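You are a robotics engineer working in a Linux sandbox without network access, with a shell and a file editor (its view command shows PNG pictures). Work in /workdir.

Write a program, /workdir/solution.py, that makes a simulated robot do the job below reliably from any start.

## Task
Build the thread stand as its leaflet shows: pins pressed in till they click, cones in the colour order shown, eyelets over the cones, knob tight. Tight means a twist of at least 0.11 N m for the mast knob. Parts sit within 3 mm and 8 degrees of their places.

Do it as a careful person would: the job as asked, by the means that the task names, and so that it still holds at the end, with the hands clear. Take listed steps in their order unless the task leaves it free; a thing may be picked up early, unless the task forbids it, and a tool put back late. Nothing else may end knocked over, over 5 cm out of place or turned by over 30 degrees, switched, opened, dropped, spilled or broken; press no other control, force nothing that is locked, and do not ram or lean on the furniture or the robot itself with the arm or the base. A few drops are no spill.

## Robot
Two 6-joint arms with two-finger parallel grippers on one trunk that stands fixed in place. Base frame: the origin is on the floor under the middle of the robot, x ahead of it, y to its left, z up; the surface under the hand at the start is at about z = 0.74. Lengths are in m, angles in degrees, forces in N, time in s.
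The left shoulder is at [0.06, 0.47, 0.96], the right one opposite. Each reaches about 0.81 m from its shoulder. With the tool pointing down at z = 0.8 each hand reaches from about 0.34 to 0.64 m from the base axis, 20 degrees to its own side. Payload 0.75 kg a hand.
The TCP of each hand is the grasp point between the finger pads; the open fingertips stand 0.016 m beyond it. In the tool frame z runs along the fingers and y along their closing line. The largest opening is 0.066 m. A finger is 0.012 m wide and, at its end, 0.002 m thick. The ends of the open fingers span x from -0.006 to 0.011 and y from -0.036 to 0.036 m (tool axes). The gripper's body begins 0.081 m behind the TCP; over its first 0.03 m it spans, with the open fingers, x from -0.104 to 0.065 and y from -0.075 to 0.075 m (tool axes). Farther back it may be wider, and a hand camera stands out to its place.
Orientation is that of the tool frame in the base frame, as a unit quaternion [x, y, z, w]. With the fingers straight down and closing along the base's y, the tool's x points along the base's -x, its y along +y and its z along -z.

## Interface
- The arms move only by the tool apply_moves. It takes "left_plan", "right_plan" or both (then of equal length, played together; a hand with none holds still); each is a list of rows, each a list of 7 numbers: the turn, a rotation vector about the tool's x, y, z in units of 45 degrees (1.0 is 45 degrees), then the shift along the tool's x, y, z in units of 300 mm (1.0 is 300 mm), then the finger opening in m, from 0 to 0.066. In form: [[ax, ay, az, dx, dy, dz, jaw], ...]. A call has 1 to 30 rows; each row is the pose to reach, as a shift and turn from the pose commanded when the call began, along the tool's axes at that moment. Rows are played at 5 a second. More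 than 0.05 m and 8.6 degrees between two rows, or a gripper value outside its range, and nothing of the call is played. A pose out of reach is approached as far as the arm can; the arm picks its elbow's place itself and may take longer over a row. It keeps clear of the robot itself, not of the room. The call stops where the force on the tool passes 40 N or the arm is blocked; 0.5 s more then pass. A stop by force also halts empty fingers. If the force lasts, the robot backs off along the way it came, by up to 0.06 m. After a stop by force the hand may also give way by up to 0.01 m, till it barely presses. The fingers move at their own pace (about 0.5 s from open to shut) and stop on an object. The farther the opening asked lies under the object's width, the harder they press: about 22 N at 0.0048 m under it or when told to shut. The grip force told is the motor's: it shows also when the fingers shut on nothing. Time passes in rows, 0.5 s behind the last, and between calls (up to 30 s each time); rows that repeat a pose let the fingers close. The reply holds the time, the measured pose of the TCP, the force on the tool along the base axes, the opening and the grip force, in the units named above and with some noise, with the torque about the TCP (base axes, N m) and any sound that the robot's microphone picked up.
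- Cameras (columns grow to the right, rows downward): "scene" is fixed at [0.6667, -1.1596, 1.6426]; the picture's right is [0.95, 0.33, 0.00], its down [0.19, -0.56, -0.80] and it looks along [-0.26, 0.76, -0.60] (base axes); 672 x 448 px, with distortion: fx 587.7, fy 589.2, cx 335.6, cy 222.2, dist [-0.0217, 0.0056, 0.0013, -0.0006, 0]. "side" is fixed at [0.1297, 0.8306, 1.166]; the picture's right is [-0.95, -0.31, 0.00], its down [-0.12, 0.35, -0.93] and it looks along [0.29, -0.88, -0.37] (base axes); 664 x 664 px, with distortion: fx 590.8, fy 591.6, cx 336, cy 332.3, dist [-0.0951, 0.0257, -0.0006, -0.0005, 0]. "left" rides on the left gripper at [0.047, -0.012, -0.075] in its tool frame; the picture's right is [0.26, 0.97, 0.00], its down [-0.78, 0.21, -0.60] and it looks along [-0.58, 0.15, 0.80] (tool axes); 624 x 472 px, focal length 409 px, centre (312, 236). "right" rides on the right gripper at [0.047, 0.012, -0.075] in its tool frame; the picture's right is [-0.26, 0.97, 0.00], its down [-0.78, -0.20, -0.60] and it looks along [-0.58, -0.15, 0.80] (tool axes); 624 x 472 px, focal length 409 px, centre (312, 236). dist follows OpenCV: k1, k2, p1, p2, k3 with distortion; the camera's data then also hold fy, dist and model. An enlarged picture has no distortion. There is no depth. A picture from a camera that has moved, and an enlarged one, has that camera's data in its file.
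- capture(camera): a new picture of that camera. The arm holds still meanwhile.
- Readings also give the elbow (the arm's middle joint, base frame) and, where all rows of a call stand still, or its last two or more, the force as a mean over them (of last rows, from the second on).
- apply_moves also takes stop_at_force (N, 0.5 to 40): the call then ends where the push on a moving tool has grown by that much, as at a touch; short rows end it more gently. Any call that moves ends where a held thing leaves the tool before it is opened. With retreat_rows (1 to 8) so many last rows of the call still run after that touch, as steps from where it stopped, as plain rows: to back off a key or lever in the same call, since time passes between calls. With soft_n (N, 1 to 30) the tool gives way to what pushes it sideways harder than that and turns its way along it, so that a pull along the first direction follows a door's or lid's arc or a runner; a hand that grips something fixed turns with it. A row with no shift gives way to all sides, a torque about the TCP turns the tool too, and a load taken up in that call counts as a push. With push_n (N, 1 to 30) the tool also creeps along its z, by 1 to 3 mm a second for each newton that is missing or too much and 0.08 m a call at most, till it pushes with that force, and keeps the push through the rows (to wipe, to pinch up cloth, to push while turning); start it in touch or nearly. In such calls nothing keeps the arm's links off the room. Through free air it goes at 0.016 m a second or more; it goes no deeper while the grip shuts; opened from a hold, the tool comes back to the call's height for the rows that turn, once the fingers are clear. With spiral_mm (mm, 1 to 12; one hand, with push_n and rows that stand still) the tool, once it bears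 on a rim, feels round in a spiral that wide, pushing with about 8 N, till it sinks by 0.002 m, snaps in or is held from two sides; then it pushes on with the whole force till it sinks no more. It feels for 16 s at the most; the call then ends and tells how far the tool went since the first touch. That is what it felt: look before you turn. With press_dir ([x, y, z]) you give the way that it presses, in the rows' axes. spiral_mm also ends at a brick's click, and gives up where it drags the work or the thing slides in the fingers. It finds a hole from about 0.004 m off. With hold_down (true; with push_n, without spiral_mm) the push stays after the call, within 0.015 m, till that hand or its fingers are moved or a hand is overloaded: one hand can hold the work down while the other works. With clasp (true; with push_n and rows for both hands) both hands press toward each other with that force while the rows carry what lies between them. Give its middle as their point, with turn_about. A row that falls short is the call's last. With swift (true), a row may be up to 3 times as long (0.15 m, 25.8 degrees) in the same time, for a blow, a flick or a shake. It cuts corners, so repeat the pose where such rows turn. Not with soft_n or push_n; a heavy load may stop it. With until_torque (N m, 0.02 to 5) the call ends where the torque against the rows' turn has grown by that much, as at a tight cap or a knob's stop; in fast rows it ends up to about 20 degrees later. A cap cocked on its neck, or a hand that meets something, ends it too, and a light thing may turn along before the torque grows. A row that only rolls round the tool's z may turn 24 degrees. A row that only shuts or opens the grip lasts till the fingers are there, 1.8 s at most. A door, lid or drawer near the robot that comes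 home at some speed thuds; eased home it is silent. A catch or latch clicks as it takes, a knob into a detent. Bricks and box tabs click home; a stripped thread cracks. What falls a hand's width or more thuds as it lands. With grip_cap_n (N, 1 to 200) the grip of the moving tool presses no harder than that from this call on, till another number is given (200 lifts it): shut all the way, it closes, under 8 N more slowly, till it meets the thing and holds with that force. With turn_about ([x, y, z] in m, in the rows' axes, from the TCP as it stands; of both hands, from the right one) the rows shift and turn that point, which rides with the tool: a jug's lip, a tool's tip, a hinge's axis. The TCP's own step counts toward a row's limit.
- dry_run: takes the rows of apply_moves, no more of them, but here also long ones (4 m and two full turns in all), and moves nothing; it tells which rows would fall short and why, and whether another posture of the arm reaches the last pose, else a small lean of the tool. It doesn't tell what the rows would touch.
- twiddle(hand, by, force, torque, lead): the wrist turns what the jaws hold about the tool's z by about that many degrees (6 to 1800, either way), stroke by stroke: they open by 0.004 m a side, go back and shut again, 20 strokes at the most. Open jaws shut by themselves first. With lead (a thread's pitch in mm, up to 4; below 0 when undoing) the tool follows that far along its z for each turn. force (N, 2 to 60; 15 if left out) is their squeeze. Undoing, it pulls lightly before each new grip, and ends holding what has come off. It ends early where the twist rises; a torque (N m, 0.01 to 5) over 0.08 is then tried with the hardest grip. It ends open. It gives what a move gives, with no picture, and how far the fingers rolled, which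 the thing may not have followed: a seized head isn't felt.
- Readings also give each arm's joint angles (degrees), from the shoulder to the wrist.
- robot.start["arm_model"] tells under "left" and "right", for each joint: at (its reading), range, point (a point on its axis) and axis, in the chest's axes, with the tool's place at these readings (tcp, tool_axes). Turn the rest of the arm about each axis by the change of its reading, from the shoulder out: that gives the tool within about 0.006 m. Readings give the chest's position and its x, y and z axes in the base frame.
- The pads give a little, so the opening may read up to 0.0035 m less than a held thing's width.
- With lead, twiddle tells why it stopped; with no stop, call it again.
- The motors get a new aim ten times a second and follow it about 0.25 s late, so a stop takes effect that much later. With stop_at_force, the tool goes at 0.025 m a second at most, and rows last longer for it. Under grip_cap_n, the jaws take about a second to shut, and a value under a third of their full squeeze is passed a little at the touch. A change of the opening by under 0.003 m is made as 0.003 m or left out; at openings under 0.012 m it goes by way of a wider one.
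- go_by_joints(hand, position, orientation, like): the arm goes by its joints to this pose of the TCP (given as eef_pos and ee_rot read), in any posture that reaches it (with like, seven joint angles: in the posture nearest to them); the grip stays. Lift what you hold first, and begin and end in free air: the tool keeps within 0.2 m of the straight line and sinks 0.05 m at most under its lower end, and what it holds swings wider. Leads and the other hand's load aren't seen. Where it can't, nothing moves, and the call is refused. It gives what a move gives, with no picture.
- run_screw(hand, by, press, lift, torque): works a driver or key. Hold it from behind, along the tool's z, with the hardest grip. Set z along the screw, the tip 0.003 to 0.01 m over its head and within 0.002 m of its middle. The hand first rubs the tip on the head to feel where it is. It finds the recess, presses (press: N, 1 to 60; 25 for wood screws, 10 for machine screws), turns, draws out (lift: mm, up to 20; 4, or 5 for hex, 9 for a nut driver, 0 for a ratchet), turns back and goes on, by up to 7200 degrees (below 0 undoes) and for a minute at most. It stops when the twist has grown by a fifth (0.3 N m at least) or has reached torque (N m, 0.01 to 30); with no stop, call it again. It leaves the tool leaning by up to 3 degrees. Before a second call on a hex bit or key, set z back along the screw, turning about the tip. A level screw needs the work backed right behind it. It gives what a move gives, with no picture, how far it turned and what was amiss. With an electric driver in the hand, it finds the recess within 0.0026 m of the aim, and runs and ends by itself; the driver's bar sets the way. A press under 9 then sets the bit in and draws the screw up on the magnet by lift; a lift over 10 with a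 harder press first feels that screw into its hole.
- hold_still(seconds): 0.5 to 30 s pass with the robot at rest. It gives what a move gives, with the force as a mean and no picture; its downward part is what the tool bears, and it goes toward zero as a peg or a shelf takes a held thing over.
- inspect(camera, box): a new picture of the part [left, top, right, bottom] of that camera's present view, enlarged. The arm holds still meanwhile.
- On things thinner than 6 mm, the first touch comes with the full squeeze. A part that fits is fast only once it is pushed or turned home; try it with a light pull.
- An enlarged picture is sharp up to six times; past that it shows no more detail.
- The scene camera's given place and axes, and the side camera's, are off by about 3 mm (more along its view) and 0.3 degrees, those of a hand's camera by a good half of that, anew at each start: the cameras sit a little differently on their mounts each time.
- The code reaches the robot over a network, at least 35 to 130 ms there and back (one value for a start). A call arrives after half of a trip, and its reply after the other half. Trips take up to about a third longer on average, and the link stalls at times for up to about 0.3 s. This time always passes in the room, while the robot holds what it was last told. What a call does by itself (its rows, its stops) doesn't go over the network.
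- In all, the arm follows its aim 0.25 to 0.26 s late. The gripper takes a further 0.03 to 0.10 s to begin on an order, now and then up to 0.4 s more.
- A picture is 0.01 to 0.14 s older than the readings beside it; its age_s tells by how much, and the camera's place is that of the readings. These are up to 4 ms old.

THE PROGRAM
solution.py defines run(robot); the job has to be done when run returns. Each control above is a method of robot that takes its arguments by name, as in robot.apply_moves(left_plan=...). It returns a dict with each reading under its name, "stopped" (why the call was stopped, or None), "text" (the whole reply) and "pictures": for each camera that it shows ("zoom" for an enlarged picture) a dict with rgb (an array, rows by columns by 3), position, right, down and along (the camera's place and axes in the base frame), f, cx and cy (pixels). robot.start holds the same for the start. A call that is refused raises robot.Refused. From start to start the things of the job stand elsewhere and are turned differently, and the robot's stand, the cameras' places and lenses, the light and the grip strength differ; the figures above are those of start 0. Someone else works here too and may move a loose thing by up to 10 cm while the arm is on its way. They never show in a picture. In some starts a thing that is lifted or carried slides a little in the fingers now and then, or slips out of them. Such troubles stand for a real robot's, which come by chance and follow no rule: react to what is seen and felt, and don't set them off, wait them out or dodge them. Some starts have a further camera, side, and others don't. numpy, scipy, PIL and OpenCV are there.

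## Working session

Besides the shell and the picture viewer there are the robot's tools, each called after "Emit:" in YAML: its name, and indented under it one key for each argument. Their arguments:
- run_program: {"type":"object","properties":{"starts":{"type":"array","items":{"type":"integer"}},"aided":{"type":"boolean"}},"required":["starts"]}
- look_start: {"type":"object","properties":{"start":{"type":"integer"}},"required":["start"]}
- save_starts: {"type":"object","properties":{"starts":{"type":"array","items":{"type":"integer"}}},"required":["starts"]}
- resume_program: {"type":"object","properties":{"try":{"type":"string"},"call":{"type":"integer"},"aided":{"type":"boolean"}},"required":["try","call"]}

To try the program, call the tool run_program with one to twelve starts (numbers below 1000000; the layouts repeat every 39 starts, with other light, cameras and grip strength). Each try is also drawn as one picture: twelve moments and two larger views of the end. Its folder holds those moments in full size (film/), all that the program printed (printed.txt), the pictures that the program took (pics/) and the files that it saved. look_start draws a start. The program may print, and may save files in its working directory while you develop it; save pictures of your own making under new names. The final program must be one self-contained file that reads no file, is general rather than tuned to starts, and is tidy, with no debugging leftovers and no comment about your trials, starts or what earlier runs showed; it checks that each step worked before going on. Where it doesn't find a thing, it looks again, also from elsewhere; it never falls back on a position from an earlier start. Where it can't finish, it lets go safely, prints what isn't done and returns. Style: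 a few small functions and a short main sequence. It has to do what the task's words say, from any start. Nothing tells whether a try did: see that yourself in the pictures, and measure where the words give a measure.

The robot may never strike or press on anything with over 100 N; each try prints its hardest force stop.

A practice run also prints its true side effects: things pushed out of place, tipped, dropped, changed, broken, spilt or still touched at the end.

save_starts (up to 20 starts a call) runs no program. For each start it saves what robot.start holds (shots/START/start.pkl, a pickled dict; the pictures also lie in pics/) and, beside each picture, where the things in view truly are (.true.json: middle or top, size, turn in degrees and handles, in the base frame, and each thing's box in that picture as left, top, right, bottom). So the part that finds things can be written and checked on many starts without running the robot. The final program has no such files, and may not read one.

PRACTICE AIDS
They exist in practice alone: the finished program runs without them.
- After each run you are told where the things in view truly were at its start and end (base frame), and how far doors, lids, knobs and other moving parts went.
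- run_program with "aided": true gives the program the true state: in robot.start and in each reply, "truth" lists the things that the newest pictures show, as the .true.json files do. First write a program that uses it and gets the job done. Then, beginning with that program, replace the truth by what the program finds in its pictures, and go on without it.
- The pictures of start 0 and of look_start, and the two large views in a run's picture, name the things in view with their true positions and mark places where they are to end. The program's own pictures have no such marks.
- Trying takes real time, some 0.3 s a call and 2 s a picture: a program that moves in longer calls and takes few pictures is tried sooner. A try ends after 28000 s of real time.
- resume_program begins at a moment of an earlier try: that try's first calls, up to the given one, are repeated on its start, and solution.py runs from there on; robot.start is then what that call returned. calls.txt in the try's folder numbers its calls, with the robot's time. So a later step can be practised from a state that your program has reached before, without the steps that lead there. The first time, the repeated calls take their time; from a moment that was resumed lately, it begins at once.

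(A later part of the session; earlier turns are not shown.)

```bash
cd /workdir; cat src/d_arm.py src/e_plan.py src/f_cell.py
```

```text
# -------------------------------------------------------------------- arms

STIFFNESS = np.array([43, 380, 380, 76, 100, 10.4])
FRICTION = np.array([.26, .2, .48, .14, .13, .35]) * DEG
DRIFT = np.full(6, .04 * DEG)


def fill(low, high, radius):
    """Balls (x, y, z, radius) that fill a box given in mm."""
    rows = [np.linspace(a + radius, b - radius, int(np.ceil((b - a - 2 * radius) / (1.5 * radius))) + 1)
            for a, b in zip(low, high)]
    return np.array([[*p, radius] for p in product(*rows)]) * MM


FINGER_BALLS = np.r_[np.array([[3.7 - .08 * d + x * (3 + .15 * d), 1.3 + .29 * d, 16 - d, 1.6 + .2 * d] for x in (-1, 0, 1)
                               for d in (1.5, 5, 10, 16, 24, 34, 46, 58)]) * MM, fill((-26, 2, -74), (24, 48, -48), 13)]
HAND_BALLS = np.r_[fill((-30, -77, -96), (30, 77, -68), 14), fill((-38, -36, -235), (34, 36, -90), 36),
                   fill((-116, -27, -131), (-36, 27, -85), 16), fill((40, -24, -92), (66, 24, -68), 11)]


class Arm:
    """One arm. Its joint angles are the true ones as far as they are known, unless called readings."""

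    def __init__(self, cell, side):
        robot, belief = cell.robot, cell.belief
        self.cell, self.robot, self.belief, self.side = cell, robot, belief, side
        self.shoulder, self.read_root = SHOULDERS[side], shift(SHOULDERS[side])
        self.signs = np.array([1, 1, 1, 1, 1, 1] if side == 'right' else [-1, 1, 1, -1, 1, -1])
        self.offset_slots, self.drift_slots = belief.add(np.full(6, 1.5 * DEG)), belief.add(DRIFT)
        self.flex_slots = belief.add(np.array([0, .05, .15, .2, .3, .2]) * DEG)
        self.mount_slots = belief.add(np.repeat([2 * MM, .2 * DEG], 3))
        self.root_slots = belief.add([0, 3 * MM, 4 * MM, .25 * DEG, .25 * DEG, 0])
        self.jaw, self.table_tone = OPEN, np.zeros(3)
        self.take(robot.start)
        self.read_mount = inv(self.read_pose) @ camera_pose(robot.start['pictures'][side])
        self.aim, self.doubt = self.reading - self.sag(self.reading), np.full(6, 30.)

    def take(self, reply):
        self.reply, self.gap = reply, reply[self.side + '_finger_gap']
        self.read_pose = shift(reply[self.side + '_eef_pos'])
        self.read_pose[:3, :3] = Rotation.from_quat(reply[self.side + '_ee_rot']).as_matrix()
        q = np.delete(reply[self.side + '_joint angles'], 2) * DEG * self.signs
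        poses = chain(self.read_root, q)
        self.reading = q + np.linalg.pinv(levers(poses, poses[-1][:3, 3])) @ (self.read_pose - poses[-1])[:3, 3]
        self.force = np.array(reply.get(self.side + '_mean force', reply[self.side + '_contact_force']))

    @property
    def held(self):
        return next((thing for thing in self.cell.parts if thing.parent is self), None)

    def ancestry(self):
        return np.arange(self.offset_slots[0], self.root_slots[-1] + 1)

    def error(self, q, x=None):
        x = self.belief.x if x is None else x
        return x[self.offset_slots] + x[self.drift_slots] + x[self.flex_slots] * weight_torques(q)

    def joints(self, x=None, reading=None):
        reading = self.reading if reading is None else reading
        return reading + self.error(reading, x)

    def root(self, x=None):
        return self.read_root @ twist((self.belief.x if x is None else x)[self.root_slots])

    def mount(self, x=None):
        return self.read_mount @ twist((self.belief.x if x is None else x)[self.mount_slots])

    def pose(self, x=None, reading=None):
        return chain(self.root(x), self.joints(x, reading))[-1]

    def sag(self, q):
        return weight_torques(q) / STIFFNESS

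    def friction(self, q):
        return FRICTION + np.abs(self.sag(q)) * [0, .43, 0, 0, 0, 0]

    def send(self, aims, **options):
        """Plays the motors' aims as rows; tells whether nothing stopped them."""
        for first in range(0, len(aims), 30):
            part = aims[first:first + 30]
            steps = untwist(inv(chain(self.read_root, self.aim)[-1]) @ chain(self.read_root, part)[-1])
            rows = np.c_[steps[:, 3:] / (45 * DEG), steps[:, :3] / .3, np.full(len(part), self.jaw)]
            before, self.aim = self.reading, part[-1].copy()
            self.take(self.robot.apply_moves(**{self.side + '_plan': rows.tolist()}, **options))
            self.belief.fade(self.drift_slots, DRIFT, np.exp(-norm(self.reading - before) / .4))
            self.doubt += .15 + 8 * norm(self.reading - before)
            if self.reply['stopped'] or 'push_n' in options:
                self.aim, self.doubt = self.reading.copy(), np.full(6, 30.)
            if self.reply['stopped']:
                SHOW(self, 'STOPPED')  # dev
                if (thing := self.held) and 'left the tool' in self.reply['stopped']:
                    thing.suppose(thing.pose(), 0)
                    raise Trouble(f'the {thing.name} slipped out')
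                return False
        return True

    def follow(self, *legs, push=0 * Z, free=True, **options):
        """Moves along legs of (joint angles, pace), making up for sag and friction, pushing with a force."""
        aims, start = [self.aim], self.reading
        for path, pace in legs:
            wanted = np.vstack([start, path - self.error(path - self.error(path))])
            wanted = in_rows(wanted, pace)
            ways = np.tanh(np.diff(wanted, axis=0) / (.015 * DEG))
            aims += [*(wanted[1:] - self.sag(wanted[1:]) + ways * self.friction(wanted[1:]))]
            aims, start = aims + aims[-1:] * (pace > .1), wanted[-1]
        poses = chain(self.read_root, start)
        aims = np.array(aims) + np.outer(np.arange(len(aims)) > 0, push @ levers(poses, poses[-1][:3, 3]) / STIFFNESS)
        arrived = self.send(in_rows(aims, 1.15, thin=False)[1:], **options)
        LAG(self, wanted, ways, arrived and free)  # dev
        if arrived and free:
            self.learn(ways[-1], pace < .1)
        return arrived

    def learn(self, ways, slow):
        """Corrects where the motors are thought to aim by where the joints came to rest."""
        lag, friction = self.reading - self.sag(self.reading) - self.aim, self.friction(self.reading)
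        dragged = (np.abs(ways) > .9) & slow
        surprise = np.where(dragged, lag + ways * friction, lag - np.clip(lag, -1.3 * friction, 1.3 * friction))
        gain = self.doubt / (self.doubt + 1)
        self.aim, self.doubt = self.aim + gain * surprise, np.where(dragged, gain, self.doubt)

    def line(self, goal, start=None):
        """Joint angles along the straight way to a tool pose."""
        start = self.pose() if start is None else start
        step = untwist(inv(start) @ goal)
        count = int(max(norm(step[:3]) / .01, norm(step[3:]) / (3 * DEG))) + 1
        return solve(self.root(), np.array([start @ twist(step * (k + 1) / count) for k in range(count)]))

    def slide(self, goal, pace=.6, **options):
        return self.follow((self.line(goal), pace), **options)

    def settle(self, goal, within, at=0 * Z, tries=4, legs=()):
        """Eases down to a pose, all joints on the move, until a point of the tool is near enough to its place."""
        q, above = solve(self.root(), np.array([goal, shift(5 * MM * Z) @ goal]))
        run_up = above - np.where(q - above > -.02 * DEG, .35, -.35) * DEG
        for _ in range(tries):
            self.follow(*legs, (run_up, .6), (np.linspace(run_up, q, 2)[1:], .075))
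            miss, legs = carry(goal - self.pose(), at[None])[0], ()
            SHOW(self, 'settle', goal)  # dev
            if norm(miss[:2]) < within[0] and abs(miss[2]) < within[1]:
                return
        if norm(miss) > .012:
            raise Trouble(f'the {self.side} hand does not get to its place')

    def grip(self, opening, **options):
        self.jaw = float(np.clip(opening, 0, OPEN))
        self.send(np.array([self.aim]), **options)

    def snap(self, box=None):
        if box is None:
            return View(self, self.robot.capture(camera=self.side)['pictures'][self.side])
        return View(self, self.robot.inspect(camera=self.side, box=[float(v) for v in box])['pictures']['zoom'])


def in_rows(path, pace, thin=True):
    """Spreads a path of joint angles into steps that one row may take."""
    tools = chain(np.eye(4), path)[-1]
    steps = untwist(inv(tools[:-1]) @ tools[1:])
    sizes = np.maximum.reduce([norm(steps[:, :3], axis=1) / .04, norm(steps[:, 3:], axis=1) / (7 * DEG),
                               np.abs(np.diff(path, axis=0)).max(1) / (7 * DEG)]) / pace + 1e-9
    marks = np.r_[0, np.cumsum(sizes if thin else np.ceil(sizes))]
    at = np.linspace(0, marks[-1], int(np.ceil(marks[-1])) + 1)
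    return np.stack([np.interp(at, marks, column) for column in path.T], -1)


# ---------------------------------------------------------------- planning

FOREARM_BALLS = np.array([[0, 0, z, .04] for z in np.arange(0, .31, .05)])
ROOM, SELF_GUARD = .025, .018


def balls_of(thing):
    """Balls that fill a held thing, in the tool's frame."""
    balls = np.concatenate([fill((c - h) / MM, (c + h) / MM, np.clip(h.min() / MM, 4, 14)) for c, h in
                            ((row[:3], np.maximum(row[3:6] + row[6] * (X + Y), 4 * MM)) for row in thing.shape.bulk)])
    balls = balls[thing.shape.distance(balls[:, :3]) < -.25 * balls[:, 3]]
    return np.c_[carry(thing.local(), balls[:, :3]), balls[:, 3]]


def body(arm, q, opening, loaded=True):
    """Centres and radii of balls that fill the forearm and hand, with what it holds."""
    fingers = [(FINGER_BALLS + [0, opening / 2, 0, 0]) * [1, side, 1, 1] for side in (-1, 1)]
    hand = np.concatenate([HAND_BALLS, *fingers] + ([balls_of(arm.held)] if arm.held and loaded else []))
    poses = chain(arm.root(), q)
    return (np.concatenate([carry(poses[-1], hand[:, :3]), carry(poses[2], FOREARM_BALLS[:, :3])], -2),
            np.r_[hand[:, 3], FOREARM_BALLS[:, 3]])


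def gaps(arm, q, opening, skip=(), loaded=True):
    """How far each ball of the arm stays from all that is known, up to a limit, and the balls' radii."""
    centres, sizes = body(arm, q, opening, loaded)
    radii = np.broadcast_to(sizes, centres.shape[:-1])
    as_read = body(arm, q - arm.error(q), opening, loaded)[0]
    gap = np.minimum(np.minimum(centres[..., 2] - TABLE, PLATFORM.distance(as_read) - SELF_GUARD) - radii, 2 * ROOM)
    for thing in arm.cell.things:
        if thing.parent is not arm and thing not in skip:
            pose = thing.pose()
            near = ((centres - pose[:3, 3]) ** 2).sum(-1) < (thing.shape.span + radii + 2 * ROOM) ** 2
            gap[near] = np.minimum(gap[near], thing.shape.distance(carry(inv(pose), centres[near])) - radii[near])
    others, widths = body(arm.other, arm.other.joints(), arm.other.gap, loaded=False)
    near = (np.abs(centres - (others.max(0) + others.min(0)) / 2) < np.ptp(others, axis=0) / 2 + .12).all(-1)
    gap[near] = np.minimum(gap[near], (cdist(centres[near], others) - widths).min(1) - radii[near])
    return gap, sizes


def clearance(arm, q):
    return gaps(arm, q, max(arm.gap, arm.jaw))[0].min(-1)


def travel(a, b):
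    return norm((a - b) * [.55, .55, .4, .2, .25, .15], axis=-1)


def route(arm, goal, room=ROOM, count=200):
    """Legs of a way to a goal on which nothing is touched, through two random postures at most."""
    @cache
    def free(a, b):
        q = np.linspace(nodes[a], nodes[b], int(costs[a, b] / .012))
        needed = np.minimum((end_room - 3 * MM + 200 * room ** 2 * travel(q[:, None], ends)).min(1), room)
        return (clearance(arm, q) > needed).all()

    ends, random = np.array([arm.joints(), goal]), arm.cell.random
    end_room, blend = clearance(arm, ends), np.clip(random.uniform(-.5, 1.5, (count, 1)), 0, 1)
    if end_room[1] < -3 * MM or not reachable(goal):
        raise Trouble(f'the {arm.side} arm cannot get there')
    offsets = random.uniform((-.2, -.1, 0), (.03, .2, .3), (count, 3)) * random.uniform(.15, 1, (count, 1))
    tools = shift(offsets * np.sign(arm.shoulder)) @ chain(arm.root(), ends[0] + blend * (goal - ends[0]))[-1]
    spots = solve(arm.root(), tools)
    spots = spots[reachable(spots)]
    nodes = np.r_[ends, spots[clearance(arm, spots) > room]]
    costs = travel(nodes[:, None], nodes) + .05 * (1 - np.eye(len(nodes)))
    for a, b in zip(*np.unravel_index(np.argsort(costs[:, :1] + costs + costs[1], None), costs.shape)):
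        if all(start == end or free(start, end) for start, end in [(0, a), (b, 1), (a, b)]):
            path = nodes[list(dict.fromkeys([0, a, b, 1]))]
            return [(np.linspace(start, end, 12)[1:], 1.) for start, end in zip(path, path[1:])]
        if free.cache_info().misses > 2 * count:
            break
    if room > .01:
        return route(arm, goal, .6 * room)
    raise Trouble(f'no free way for the {arm.side} arm')


def go(arm, tool):
    if not arm.follow(*route(arm, solve(arm.root(), tool))):
        raise Trouble(f'the {arm.side} arm was stopped on its way')


# -------------------------------------------------------------------- cell

class Cell:
    """The two arms and all that is known of the things before them."""

    def __init__(self, robot):
        self.robot, self.belief, self.things, self.random = robot, Belief(), [], np.random.default_rng(0)
        self.arms = left, right = Arm(self, 'left'), Arm(self, 'right')
        left.other, right.other = right, left
        self.base, self.rack = Thing(self, 'base', BASE), Thing(self, 'rack', RACK)
        self.leaflet, self.mast = Thing(self, 'leaflet', LEAFLET), Thing(self, 'mast', MAST)
        self.pins, self.pads, self.holders = ([Thing(self, name, shape) for _ in HOLES] for name, shape in
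                                              [('pin', PIN), ('felt pad', PAD), ('cone holder', HOLDER)])
        self.cones = [Thing(self, f'{colour} cone', shape) for colour, shape in CONES.items()]
        self.bobbin, self.bar = Thing(self, 'bobbin', BOBBIN), Thing(self, 'guide bar', BAR)
        self.knob = Thing(self, 'knob', KNOB)
        self.parts, self.rest = list(self.things), Thing(self, 'the rest', UNSEEN)
        self.loose = self.parts[3:]
        self.rest.suppose(shift(TABLE * Z), 0)

    def vacant(self, points, but=None):
        """How far these points of the table lie from all things that are known."""
        points = points * (X + Y) + (TABLE + 5 * MM) * Z
        return np.min([thing.shape.distance(carry(inv(thing.pose()), points))
                       for thing in self.parts if thing is not but], 0)


def adopt(thing, views, poses, sigmas, least=.5, parent=None):
    """Takes for a thing the pose that the pictures bear out best; tells whether any is good enough."""
    belief, outcomes = thing.belief, [(.15, thing.origin, thing.parent, thing.belief.x, thing.belief.cov)]
    for pose in poses:
        belief.x, belief.cov = outcomes[0][3].copy(), outcomes[0][4].copy()
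        thing.suppose(pose, sigmas, parent)
        counts = np.array([len(view.edges(thing, inv(view.camera()) @ pose)[0]) for view in views])
        order = np.argsort(-counts * thing.cell.random.uniform(.6, 1, len(views)))[:(counts > .4 * counts.max()).sum()]
        shares = np.array([measure(views[k], thing, least) for k in order])
        outcomes.append(((np.maximum(shares, .25) - least).sum(), thing.origin, parent, belief.x, belief.cov))
    best = max(outcomes, key=lambda outcome: outcome[0])
    ADOPT(thing, outcomes)  # dev
    _, thing.origin, thing.parent, belief.x, belief.cov = best
    return best is not outcomes[0]


def seek(things, views, middle, reach):
    """Finds like things that stand on the table within reach of a point; gives those that were not found."""
    cell, shape, missing = things[0].cell, things[0].shape, []
    poses, slack = sightings(cell, views, shape, np.eye(4), middle, reach), 4 + 70 * shape.span * (not shape.round)
    for thing in things:
        poses = [pose for pose in poses if cell.vacant(pose[None, :3, 3], thing) > 5 * MM]
        tried = poses[:4] + [pose @ spin(2, np.pi) for pose in poses[:2] if not shape.round]
        if not adopt(thing, views, tried, (slack, slack, .2, .05, .05, 5 * (not shape.round))):
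            missing.append(thing)
    return missing


# ------------------------------------------------------------------ survey

OUTLOOKS = [(.44, 60, -15, -50), (.5, 30, 5, 50), (.37, 60, -15, 25), (.3, 50, -15, 25), (.44, 30, -5, -50),
            (.22, 40, -15, -25), (.44, -20, -15, 50), (.3, -10, -5, 25), (.22, 0, -15, 0)]


def outlook(arm, reach, azimuth, tilt, turn):
    inward = -np.sign(arm.shoulder[1]) * DEG
    return pointing((shift(arm.shoulder) @ spin(2, azimuth * inward) @ [reach, 0, .11, 1])[:3],
                    (azimuth + turn) * inward, tilt * DEG)


def park(arm):
    tool = outlook(arm, *OUTLOOKS[-1])
    if norm(tool - arm.pose()) > .1:
        go(arm, tool)


def park_both(first):
    with suppress(Trouble):
        park(first)
    park(first.other)
    park(first)


def look_round(arm, variety):
    """Pictures from high over an arm's half of the table."""
    views = []
    for spot in OUTLOOKS:
        with suppress(Trouble):
            go(arm, outlook(arm, *(spot + variety * arm.cell.random.uniform(-1, 1, 4) * [.03, 8, 5, 25])))
            views.append(arm.snap())
    return views


def find_base(cell, views):
    poses = sightings(cell, views, BASE, np.eye(4), np.array([.47, 0, 0]), (.2, .25))[:5]
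    poses = [pose if pose[0, 0] > 0 else pose @ shift(.036 * X) @ spin(2, np.pi) for pose in poses]
    return adopt(cell.base, views, poses, (25, 25, .2, .02, .02, 4), .6)


def find_leaflet(cell, views):
    poses = [cell.base.pose() @ shift([x, y, .005]) @ spin(1, 30 * DEG) for x in (.12, .16) for y in (-.09, -.03, .03, .09)]
    return adopt(cell.leaflet, views, poses, (15, 20, 1, .1, .3, 4))


def find_rods(cell, views):
    """Finds the mast at one end of the rack, and so the pins beside it."""
    ends = [cell.rack.pose() @ spin(2, turn) for turn in (0, np.pi)]
    if not adopt(cell.mast, views, [end @ shift([0, -.1, .004]) for end in ends], (1, 1, .3, .5, .5, 1.5), .35, cell.rack):
        return False
    end = min(ends, key=lambda end: (inv(end) @ cell.mast.pose())[1, 3])
    for k, pin in enumerate(cell.pins):
        pin.suppose(end @ shift([0, .1 - .05 * k, .004]), (.7, .7, .3, .7, .7, 0), cell.rack)
    return True


def recognise(cell, views):
    """Looks in the pictures for all that is not yet known; gives the names of what is still missing."""
    if not (cell.base.known or find_base(cell, views)):
        return ['base']
    if not cell.leaflet.known:
        find_leaflet(cell, views)
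    for kind in [cell.holders, [cell.bar], [cell.rack], *([cone] for cone in cell.cones), cell.pads, [cell.knob], [cell.bobbin]]:
        if unknown := [thing for thing in kind if not thing.known]:
            seek(unknown, views, cell.base.point((30, 0, 0)), (.3, .6))
    if cell.rack.known and not cell.mast.known:
        find_rods(cell, views)
    return [thing.name for thing in cell.things if not thing.known]


def survey(cell):
    park(cell.arms[1])
    views = []
    for variety in (0, 1, 1):
        for arm in cell.arms:
            views += look_round(arm, variety)
            if not variety:
                calibrate(arm, [view for view in views if view.arm is arm])
        if not (missing := recognise(cell, views)):
            cell.rest.shape = SURROUNDINGS
            cell.rest.suppose(cell.base.pose(), 0)
            return views
        print('missing', missing)  # dev
    raise Trouble('not found: ' + ', '.join(missing))
```

```bash
cd /workdir; cat src/g_grasp.py src/h_handle.py
```

```text
# ------------------------------------------------------------------ grasps

def grips(at, tilts, anchor=FINGERTIP, azimuth=0, cost=0):
    """Tool poses in a part's frame that bring a point of the fingers to a point given in mm, and their costs."""
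    return [(pointing(np.array(at) * MM, azimuth * DEG, tilt * DEG) @ shift(4 * MM * X * (tilt < 0) - anchor),
             cost + 3 * (tilt < 0)) for tilt in tilts]


def handling(width, force, likeness, *choices):
    """A part's width in mm, the squeeze in N that it gets, the turn in degrees that leaves it the same, and its grips."""
    poses, costs = map(np.array, zip(*sum(choices, [])))
    turns = spin(2, np.arange(0, 360, likeness) * DEG)
    return SimpleNamespace(width=width * MM, force=force, turns=turns, grips=poses, costs=costs)


LOW_TILTS, LIFT = (12, 24, 33, 41, 48, -32), .045
HANDLING = {
    PIN: handling(8, 200, 12, grips((0, 0, 52), (28, 37, 46, 55), FINGER_PAD), grips((0, 0, 64), (62, 70), cost=.5)),
    PAD: handling(58, 5, 8, grips((0, 0, 4.4), LOW_TILTS), grips((-6, 0, 4.4), (41, 50), cost=2)),
    HOLDER: handling(39, 15, 8, grips((0, 0, 22), LOW_TILTS, FINGER_PAD), grips((0, 0, 24), (52, 58), cost=.5)),
    BOBBIN: handling(21, 12, 4, grips((0, 0, 4.4), (*LOW_TILTS, 37))),
    MAST: handling(12, 200, 90, grips((0, 0, 140), (28, 37, 46, 55), FINGER_PAD), grips((0, 0, 110), (62, 70), cost=.5)),
    BAR: handling(18, 200, 360, *(grips((0, y, 4.6), LOW_TILTS, azimuth=azimuth, cost=(y / 45) ** 2)
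                             for y in (0, -24, 24, -66, 66) for azimuth in (90, -90))),
    KNOB: handling(24, 15, 4, grips((0, 0, 6.5), LOW_TILTS)),
    **dict.fromkeys(CONES.values(), handling(45, 15, 12, grips((0, 0, 86), (*LOW_TILTS, 56), FINGER_PAD)))}


class Seat:
    """A place for a part on a parent thing. In mm: where, over what depth they mate and how far above it's let go."""

    def __init__(self, parent, at, depth=0, drop=0, play=3, turned=np.eye(4), clicks=False, lean=0):
        self.parent, self.local = parent, shift(np.array(at) * MM) @ turned
        self.depth, self.drop, self.play, self.clicks = depth * MM, drop * MM, play * MM, clicks
        self.lean = lean * DEG

    def pose(self, height=0.):
        return shift(height * Z) @ self.parent.pose() @ self.local

    def leaning(self, arm, lean, ahead):
        """Tips a part toward the robot and moves it the other way, in the direction in which an arm yields most."""
        way = unit(X + Y * np.sign(arm.shoulder))
        return twist(np.r_[ahead * way, lean * np.cross(way, Z)])


def opening(thing, spare):
    return min(HANDLING[thing.shape].width + spare, OPEN)


def lift(thing):
    """How far a thing has to be lifted to come free."""
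    return max(LIFT, (thing.seat.pose(thing.seat.depth + .015) - thing.pose())[2, 3] if thing.seat else 0)


def rate(arm, thing, pose, rise, holds=None, spare=.016, skip=()):
    """What it costs to hold a thing at a pose, by grip and turn; infinite where the arm can't come, lift and leave."""
    ways = HANDLING[thing.shape]
    holds = ways.grips if holds is None else holds
    tools = pose @ ways.turns @ holds[:, None]
    stops = np.stack([shift(k * rise * Z) @ tools for k in (0, .5, 1)] + [tools @ shift(-k * Z) for k in (.025, .05)], 2)
    q = solve(arm.root(), stops)
    margins = np.minimum(q - LOWEST, HIGHEST - q).min(2)
    costs = np.exp(-np.maximum(margins, 0) / (8 * DEG)).sum(-1) + .25 * q[:, :, 0, 3] ** 2 + .3 * tools[..., 2, 2]
    fine = (margins > 1.5 * DEG).all(-1) & (np.ptp(q, axis=2).max(-1) < 45 * DEG) & (tools[..., 2, 2] < -.2)
    if fine.any():
        gap, radii = gaps(arm, q[fine], opening(thing, spare), skip, loaded=False)
        costs[fine] += .03 * (np.maximum(1 - gap / np.minimum(3 * radii, .018), 0) ** 2).sum((1, 2))
        fine[fine] = (gap > np.minimum(.3 * radii - .5 * MM, 3 * MM)).all((1, 2))
    return np.where(fine, costs + .3, np.inf)


def rate_seat(arm, thing, seat, holds=None):
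    costs = rate(arm, thing, seat.pose(seat.drop), seat.depth - seat.drop + .015, holds, .006, [thing])
    if seat.lean:
        costs += rate(arm, thing, seat.pose(seat.depth) @ seat.leaning(arm, seat.lean, 0), .015, holds, 0, [thing]) / 3
    return costs


def relays(thing):
    """Places where one hand may leave a thing for the next."""
    cell = thing.cell
    if thing.shape is PIN:
        seats = [Seat(cell.base, at - 13 * Z, 13, 2, 1) for at in HOLES]
        return [seat for seat in seats if min(norm(pin.point() - seat.pose()[:3, 3]) for pin in cell.pins) > .02]
    turns = [spin(2, k * np.pi / 4) for k in range(8)]
    rests = {MAST: [turn @ shift([-.11, 0, .006]) @ spin(1, np.pi / 2) for turn in turns], BAR: turns}
    seats = [Seat(cell.base, (x, y, 0), turned=rest) for rest in rests.get(thing.shape, turns[:1])
             for x in (-100, -140, -180) for y in range(-200, 201, 40)]
    outlines = carry(np.array([seat.pose() for seat in seats]), thing.shape.edges[::7, 0])
    on_table = carry(inv(cell.base.pose()), outlines)[..., 0].min(1) > -.225
    room = np.minimum(cell.vacant(outlines, thing).min(1), .04) * on_table
    merit = room - .05 * np.abs(outlines[..., 1].mean(1)) + cell.random.uniform(0, .004, len(seats))
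    return [seats[k] for k in np.argsort(-merit)[:10] if room[k] > .015]


def options(thing, seat, onward=0):
    """Ways to bring a thing to a seat: their cost, the thing, the arm, the grip and the seat."""
    for arm in thing.cell.arms:
        if thing.parent is arm:
            yield rate_seat(arm, thing, seat, inv(thing.local())[None]).min() + onward, thing, arm, None, seat
        elif not arm.other.held:
            costs = rate_seat(arm, thing, seat).min(1) + onward
            if np.isfinite(costs).any():
                costs += rate(arm, thing, thing.pose(), lift(thing)).min(1) + HANDLING[thing.shape].costs
            yield costs.min(), thing, arm, costs.argmin(), seat


def aside(thing):
    """The relay that a thing is brought to most easily."""
    ways = [way for seat in relays(thing) for way in options(thing, seat)]
    if not ways:
        raise Trouble(f'no room to set the {thing.name} down')
    return min(ways, key=lambda way: way[0])[-1]


def plan(things, goal):
    """The best way to bring one of these things to the goal, or to a relay on the way there."""
    ways, cell = [way for thing in things for way in options(thing, goal)], goal.parent.cell
    if min(way[0] for way in ways) > 4:
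        last = [rate_seat(arm, things[0], goal).min(1) for arm in cell.arms]
        thing = min(things, key=lambda thing: norm(thing.point() - cell.base.point((-100, 0, 0))))
        for seat in relays(thing):
            onward = min((rate_seat(arm, thing, seat).min(1) + cost).min() for arm, cost in zip(cell.arms, last))
            ways += options(thing, seat, min(onward, 50) + 3)
    cost, *way = min(ways, key=lambda way: way[0])
    if np.isinf(cost):
        raise Trouble(f'no way to bring the {things[0].name} to its place')
    PLAN(cost, *way, goal)  # dev
    return way


# ---------------------------------------------------------------- handling

IN_HAND, ON_TABLE = np.array([2, .3, 2, .7, 3, .7]), np.array([3, 3, .2, .1, .1, 2])
MOVES = {True: (IN_HAND, np.array([7, .5, 7, 1, 10, 1])), False: (.4 * ON_TABLE, np.array([9, 9, 5, 2, 2, 6]))}
WOBBLE = {MAST: (0, 0, 0, .2, .2, 1), BAR: (.2, .2, .1, .3, .3, 1.5)}


def locate(thing, views):
    """Fits a thing to pictures, allowing for a small move and for a big one; tells whether it showed."""
    belief, outcomes = thing.belief, []
    x, cov, (small, big) = belief.x, belief.cov, MOVES[thing.parent in thing.cell.arms]
    for sigmas, least, order in [(small, .4, views), (big, .45, views), (big, .45, views[::-1])]:
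        belief.x, belief.cov = x.copy(), cov.copy()
        for move in (sigmas, .3 * small):
            thing.loosen(move)
            shares = [measure(view, thing, least) for view in order]
        outcomes.append((sum(shares) - least * (1 + np.count_nonzero(shares)) / 2, belief.x, belief.cov))
        LOCATE(thing, shares)  # dev
        if min(shares) > .6:
            break
    merit, belief.x, belief.cov = max(outcomes, key=lambda outcome: outcome[0])
    return merit > 0


def look(arms, thing, point, half):
    """Measures all that lies round a point, in whole and in enlarged pictures; tells whether a thing showed."""
    LOOK(arms, thing, point, half)  # dev
    near = [other for other in thing.cell.parts if other is not thing and other.parent not in other.cell.arms
            and other.shape.distance(carry(inv(other.pose()), point[None])) < half + .06]
    for other in near:
        other.loosen(np.multiply(WOBBLE.get(other.shape, 0), other.placed))
    views = [arm.snap() for arm in arms[::-1]]
    for view, other in product(views, near):
        measure(view, other, .4)
    zooms = [view.enlarged(point, half) for view in views]
    for view, other in product(zooms, near):
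        measure(view, other, .4)
    return locate(thing, views + zooms)


def watch(arm, thing, point):
    """Brings a free arm to where its camera sees a point across the other camera's line of sight."""
    cell, other, count, arm.jaw = arm.cell, arm.other, 600, OPEN
    turn, tilt, distance, right, down = cell.random.uniform((-1, -.2, .15, -.14, -.4), (1, 1.1, .36, .14, .15), (count, 5)).T
    tools = pointing(0 * Z, heading(point - arm.shoulder) + turn, tilt)
    cameras, rays = tools @ arm.mount(), unit(np.c_[right, down, np.ones(count)])
    tools = shift(point - carry(cameras, (rays * distance[:, None])[:, None])[:, 0]) @ tools
    q = solve(arm.root(), tools)
    fine = reachable(q)
    fine[fine] = clearance(arm, q[fine]) > .04
    eyes, hand = (tools @ arm.mount())[fine, :3, 3], body(other, other.joints(), other.gap, loaded=False)
    marks = point + np.concatenate([around(5) * .008 + Z * z for z in (.001, .012, .024)])
    own = unit(point - (other.pose() @ other.mount())[:3, 3])
    merits = [in_sight(cell, eye, marks, hand, [thing]).mean() * norm(np.cross(own, unit(point - eye))) ** 2
              * (1 - .5 * unit(point - eye)[2] ** 2) / (.2 + norm(point - eye)) for eye in eyes]
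    for k in np.argsort(merits)[:-4:-1]:
        with suppress(Trouble):
            go(arm, tools[fine][k])
            WATCH(arm, merits[k], eyes[k] - point)  # dev
            return True
    return False


def lower(arm, tool, slack):
    """Lowers the tool step by step till it's near a pose; gives how far above that it stops."""
    stalls, height = 0, (arm.pose() - tool)[2, 3]
    while stalls < 3 and height > slack:
        arm.slide(shift(max(height - .012, 0) * Z) @ tool, .1, push=-2.5 * stalls * Z, free=False)
        before, height = height, (arm.pose() - tool)[2, 3]
        stalls = stalls + 1 if height > before - 2 * MM else 0
        SHOW(arm, f'lower {height / MM:.1f}', tool)  # dev
    return height


def pick(arm, thing, grip):
    ways, support = HANDLING[thing.shape], thing.parent
    hold = ways.turns[rate(arm, thing, thing.pose(), lift(thing), ways.grips[[grip]]).argmin()] @ ways.grips[grip]
    arm.jaw = opening(thing, .016)
    go(arm, thing.pose() @ hold @ shift(-.05 * Z))
    thing.loosen(ON_TABLE * (thing.pose()[2, 3] < TABLE + .003))
    if not look([arm], thing, (thing.pose() @ hold)[:3, 3], .03 + ways.width / 2):
        raise Trouble(f'the {thing.name} is not where it was')
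    tool, height = thing.pose() @ hold, lift(thing)
    arm.settle(shift(.012 * Z) @ tool, (1.5 * MM, 5 * MM), legs=[(arm.line(shift(.017 * Z) @ tool), .5)])
    if lower(arm, shift(-.5 * MM * Z) @ tool, 1.5 * MM) > 4.5 * MM:
        raise Trouble(f'the fingers do not get round the {thing.name}')
    SEE(thing.cell, 'before grip', tool[:3, 3])  # dev
    arm.grip(0, grip_cap_n=ways.force)
    SHOW(arm, 'gripped')  # dev
    if not .7 * ways.width - MM < arm.gap < ways.width + 3 * MM:
        raise Trouble(f'the {thing.name} was missed')
    thing.suppose(arm.pose() @ inv(ways.grips[grip]), IN_HAND, arm)
    thing.seat = None
    if not arm.slide(shift(height * Z) @ arm.pose(), .35, free=False):
        raise Trouble(f'the {thing.name} could not be lifted')
    if support is thing.cell.rack:
        support.loosen(ON_TABLE * [1, 1, 0, 0, 0, .5])


def sight(arms, thing, seat, height):
    """Measures a thing against its seat; gives its height over it."""
    half = .018 + HANDLING[thing.shape].width / 2
    if not look(arms, thing, seat.pose(height)[:3, 3], half):
        raise Trouble(f'the {thing.name} is not where it should be')
    WHERE(thing, seat)  # dev
    return (thing.pose() - seat.pose())[2, 3]


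def enter(arms, thing, seat, tool):
    """Sets a held thing just over its seat and lowers it, and again, a little aside, where it rests on a rim."""
    arm, height, foot = arms[0], seat.depth, thing.local()[:3, 3]
    for attempt in range(10):
        sight(arms, thing, seat, height + .006)
        lean, nudge = seat.lean * (height == seat.depth), shift(arm.cell.random.normal(0, .2 * MM * attempt, 3) * (X + Y))
        if (np.abs(tool(height + .015, lean) - arm.pose())[:3] > [.08, .08, .08, .012]).any():
            arm.settle(tool(height + .015, lean), (4 * MM, 6 * MM), foot)
            continue
        arm.settle(nudge @ tool(height + 3 * MM, lean, .029 * lean), (seat.play, 3.5 * MM), foot)
        if lean:
            lower(arm, nudge @ tool(height - 3 * MM, lean, 5 * MM), 4.5 * MM)
            arm.slide(nudge @ tool(height - 3 * MM, lean, -6 * MM), .08, free=False)
            arm.slide(nudge @ tool(height - 6 * MM, 0, -4 * MM), .1, free=False)
        SEE(thing.cell, 'over mouth', seat.pose(height)[:3, 3])  # dev
        if lower(arm, nudge @ tool(max(height - 8 * MM, seat.drop)), 2 * MM) < 6 * MM and not seat.depth:
            return
        if seat.depth and sight(arms, thing, seat, height) < max(height - 3.5 * MM, seat.drop + 3 * MM):
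            height = seat.drop + lower(arm, tool(seat.drop), 2 * MM)
            if height < max(seat.drop + 4 * MM, seat.depth - .022):
                return
        arm.slide(tool(height + .01), .3)
    raise Trouble(f'the {thing.name} does not go in')


def press(arm, tool):
    """Presses down harder and harder; tells whether something clicked."""
    for force in range(8, 44, 4):
        arm.slide(tool, .08, push=-force * Z, free=False)
        SHOW(arm, f'press {force}', tool)  # dev
        if arm.reply.get('heard') or arm.reply['stopped']:
            break
    clicked = bool(arm.reply.get('heard'))
    arm.slide(shift(2 * MM * Z) @ arm.pose(), .08, free=False)
    return clicked


def put(arm, thing, seat):
    def tool(height, lean=0, ahead=0):
        return seat.pose(height) @ seat.leaning(arm, lean, ahead) @ turn @ inv(thing.local())

    turn = HANDLING[thing.shape].turns[rate_seat(arm, thing, seat, inv(thing.local())[None]).argmin()]
    go(arm, tool(seat.depth + .015, seat.lean))
    arms = [arm, arm.other] if seat.depth and watch(arm.other, thing, seat.pose(seat.depth)[:3, 3]) else [arm]
    enter(arms, thing, seat, tool)
    if seat.clicks and not press(arm, tool(0)):
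        raise Trouble(f'the {thing.name} did not click')
    SEE(thing.cell, 'lowered', seat.pose()[:3, 3])  # dev
    thing.suppose(seat.pose(), (1, 1, 1.5, .5, .5, 1) if seat.depth else ON_TABLE, seat.parent)
    thing.seat = seat
    arm.grip(opening(thing, .006))
    arm.slide(arm.pose() @ shift(-.05 * Z), .5)
    thing.cell.base.loosen((.7, .7, 0, 0, 0, .2))
    sight(arms, thing, seat, min(thing.shape.edges[:, 0, 2].max(), .1) * .7)


def find_again(thing, seat):
    """Looks from above for a thing that is not where it was thought to be: at its seat, then ever farther off."""
    cell, last, views = thing.cell, thing.point(), []
    thing.suppose(shift(-Z), 0)
    for variety, reach in [(0, .15), (1, .3), (1, .9)]:
        for arm in sorted(cell.arms, key=lambda arm: norm(arm.shoulder - last)):
            views += look_round(arm, variety)
            mated = [seat.pose(height) for height in np.arange(0, seat.depth, .012)]
            thing.seat = seat if adopt(thing, views, mated, (1, 1, 4, 2, 2, 1), parent=seat.parent) else None
            if thing.seat or not seek([thing], views, last, reach):
                return
    raise Trouble(f'the {thing.name} is lost')


def recover(arm, thing, seat):
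    """Gets clear after a mishap, and finds out where the thing is now."""
    if arm.held and arm.gap < .6 * HANDLING[thing.shape].width:
        thing.suppose(thing.pose(), ON_TABLE)
    if not arm.held:
        arm.grip(opening(thing, .016))
        arm.slide(arm.pose() @ shift(-.03 * Z), .5)
    for height in (.1, .05):
        with suppress(Trouble):
            go(arm, shift(height * Z) @ arm.pose())
            break
    if not arm.held:
        park_both(arm)
        if thing.parent is not thing.cell.rack:
            find_again(thing, seat)


def install(things, goal):
    """Brings one of these like things to a seat, by way of a relay if need be, and tries again after a mishap."""
    things = [thing for thing in things if not thing.placed]
    for _ in range(8):
        thing, arm, grip, seat = plan(things, goal)
        try:
            if thing.parent is not arm:
                pick(arm, thing, grip)
            put(arm, thing, seat)
            park_both(arm.other)
        except Trouble as trouble:
            print(f'Trying again: {trouble}.')
            MISHAP(arm, thing)  # dev
            recover(arm, thing, seat)
        if thing.seat is goal and (thing.pose() - goal.pose())[2, 3] < 3 * MM:
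            if goal.depth:
                thing.placed = True
                thing.suppose(goal.pose(), (goal.play / MM / 4, goal.play / MM / 4, .1, .3, .3, 1), goal.parent)
            return
        things = [thing]
    raise Trouble(f'the {things[0].name} is not in its place')
```

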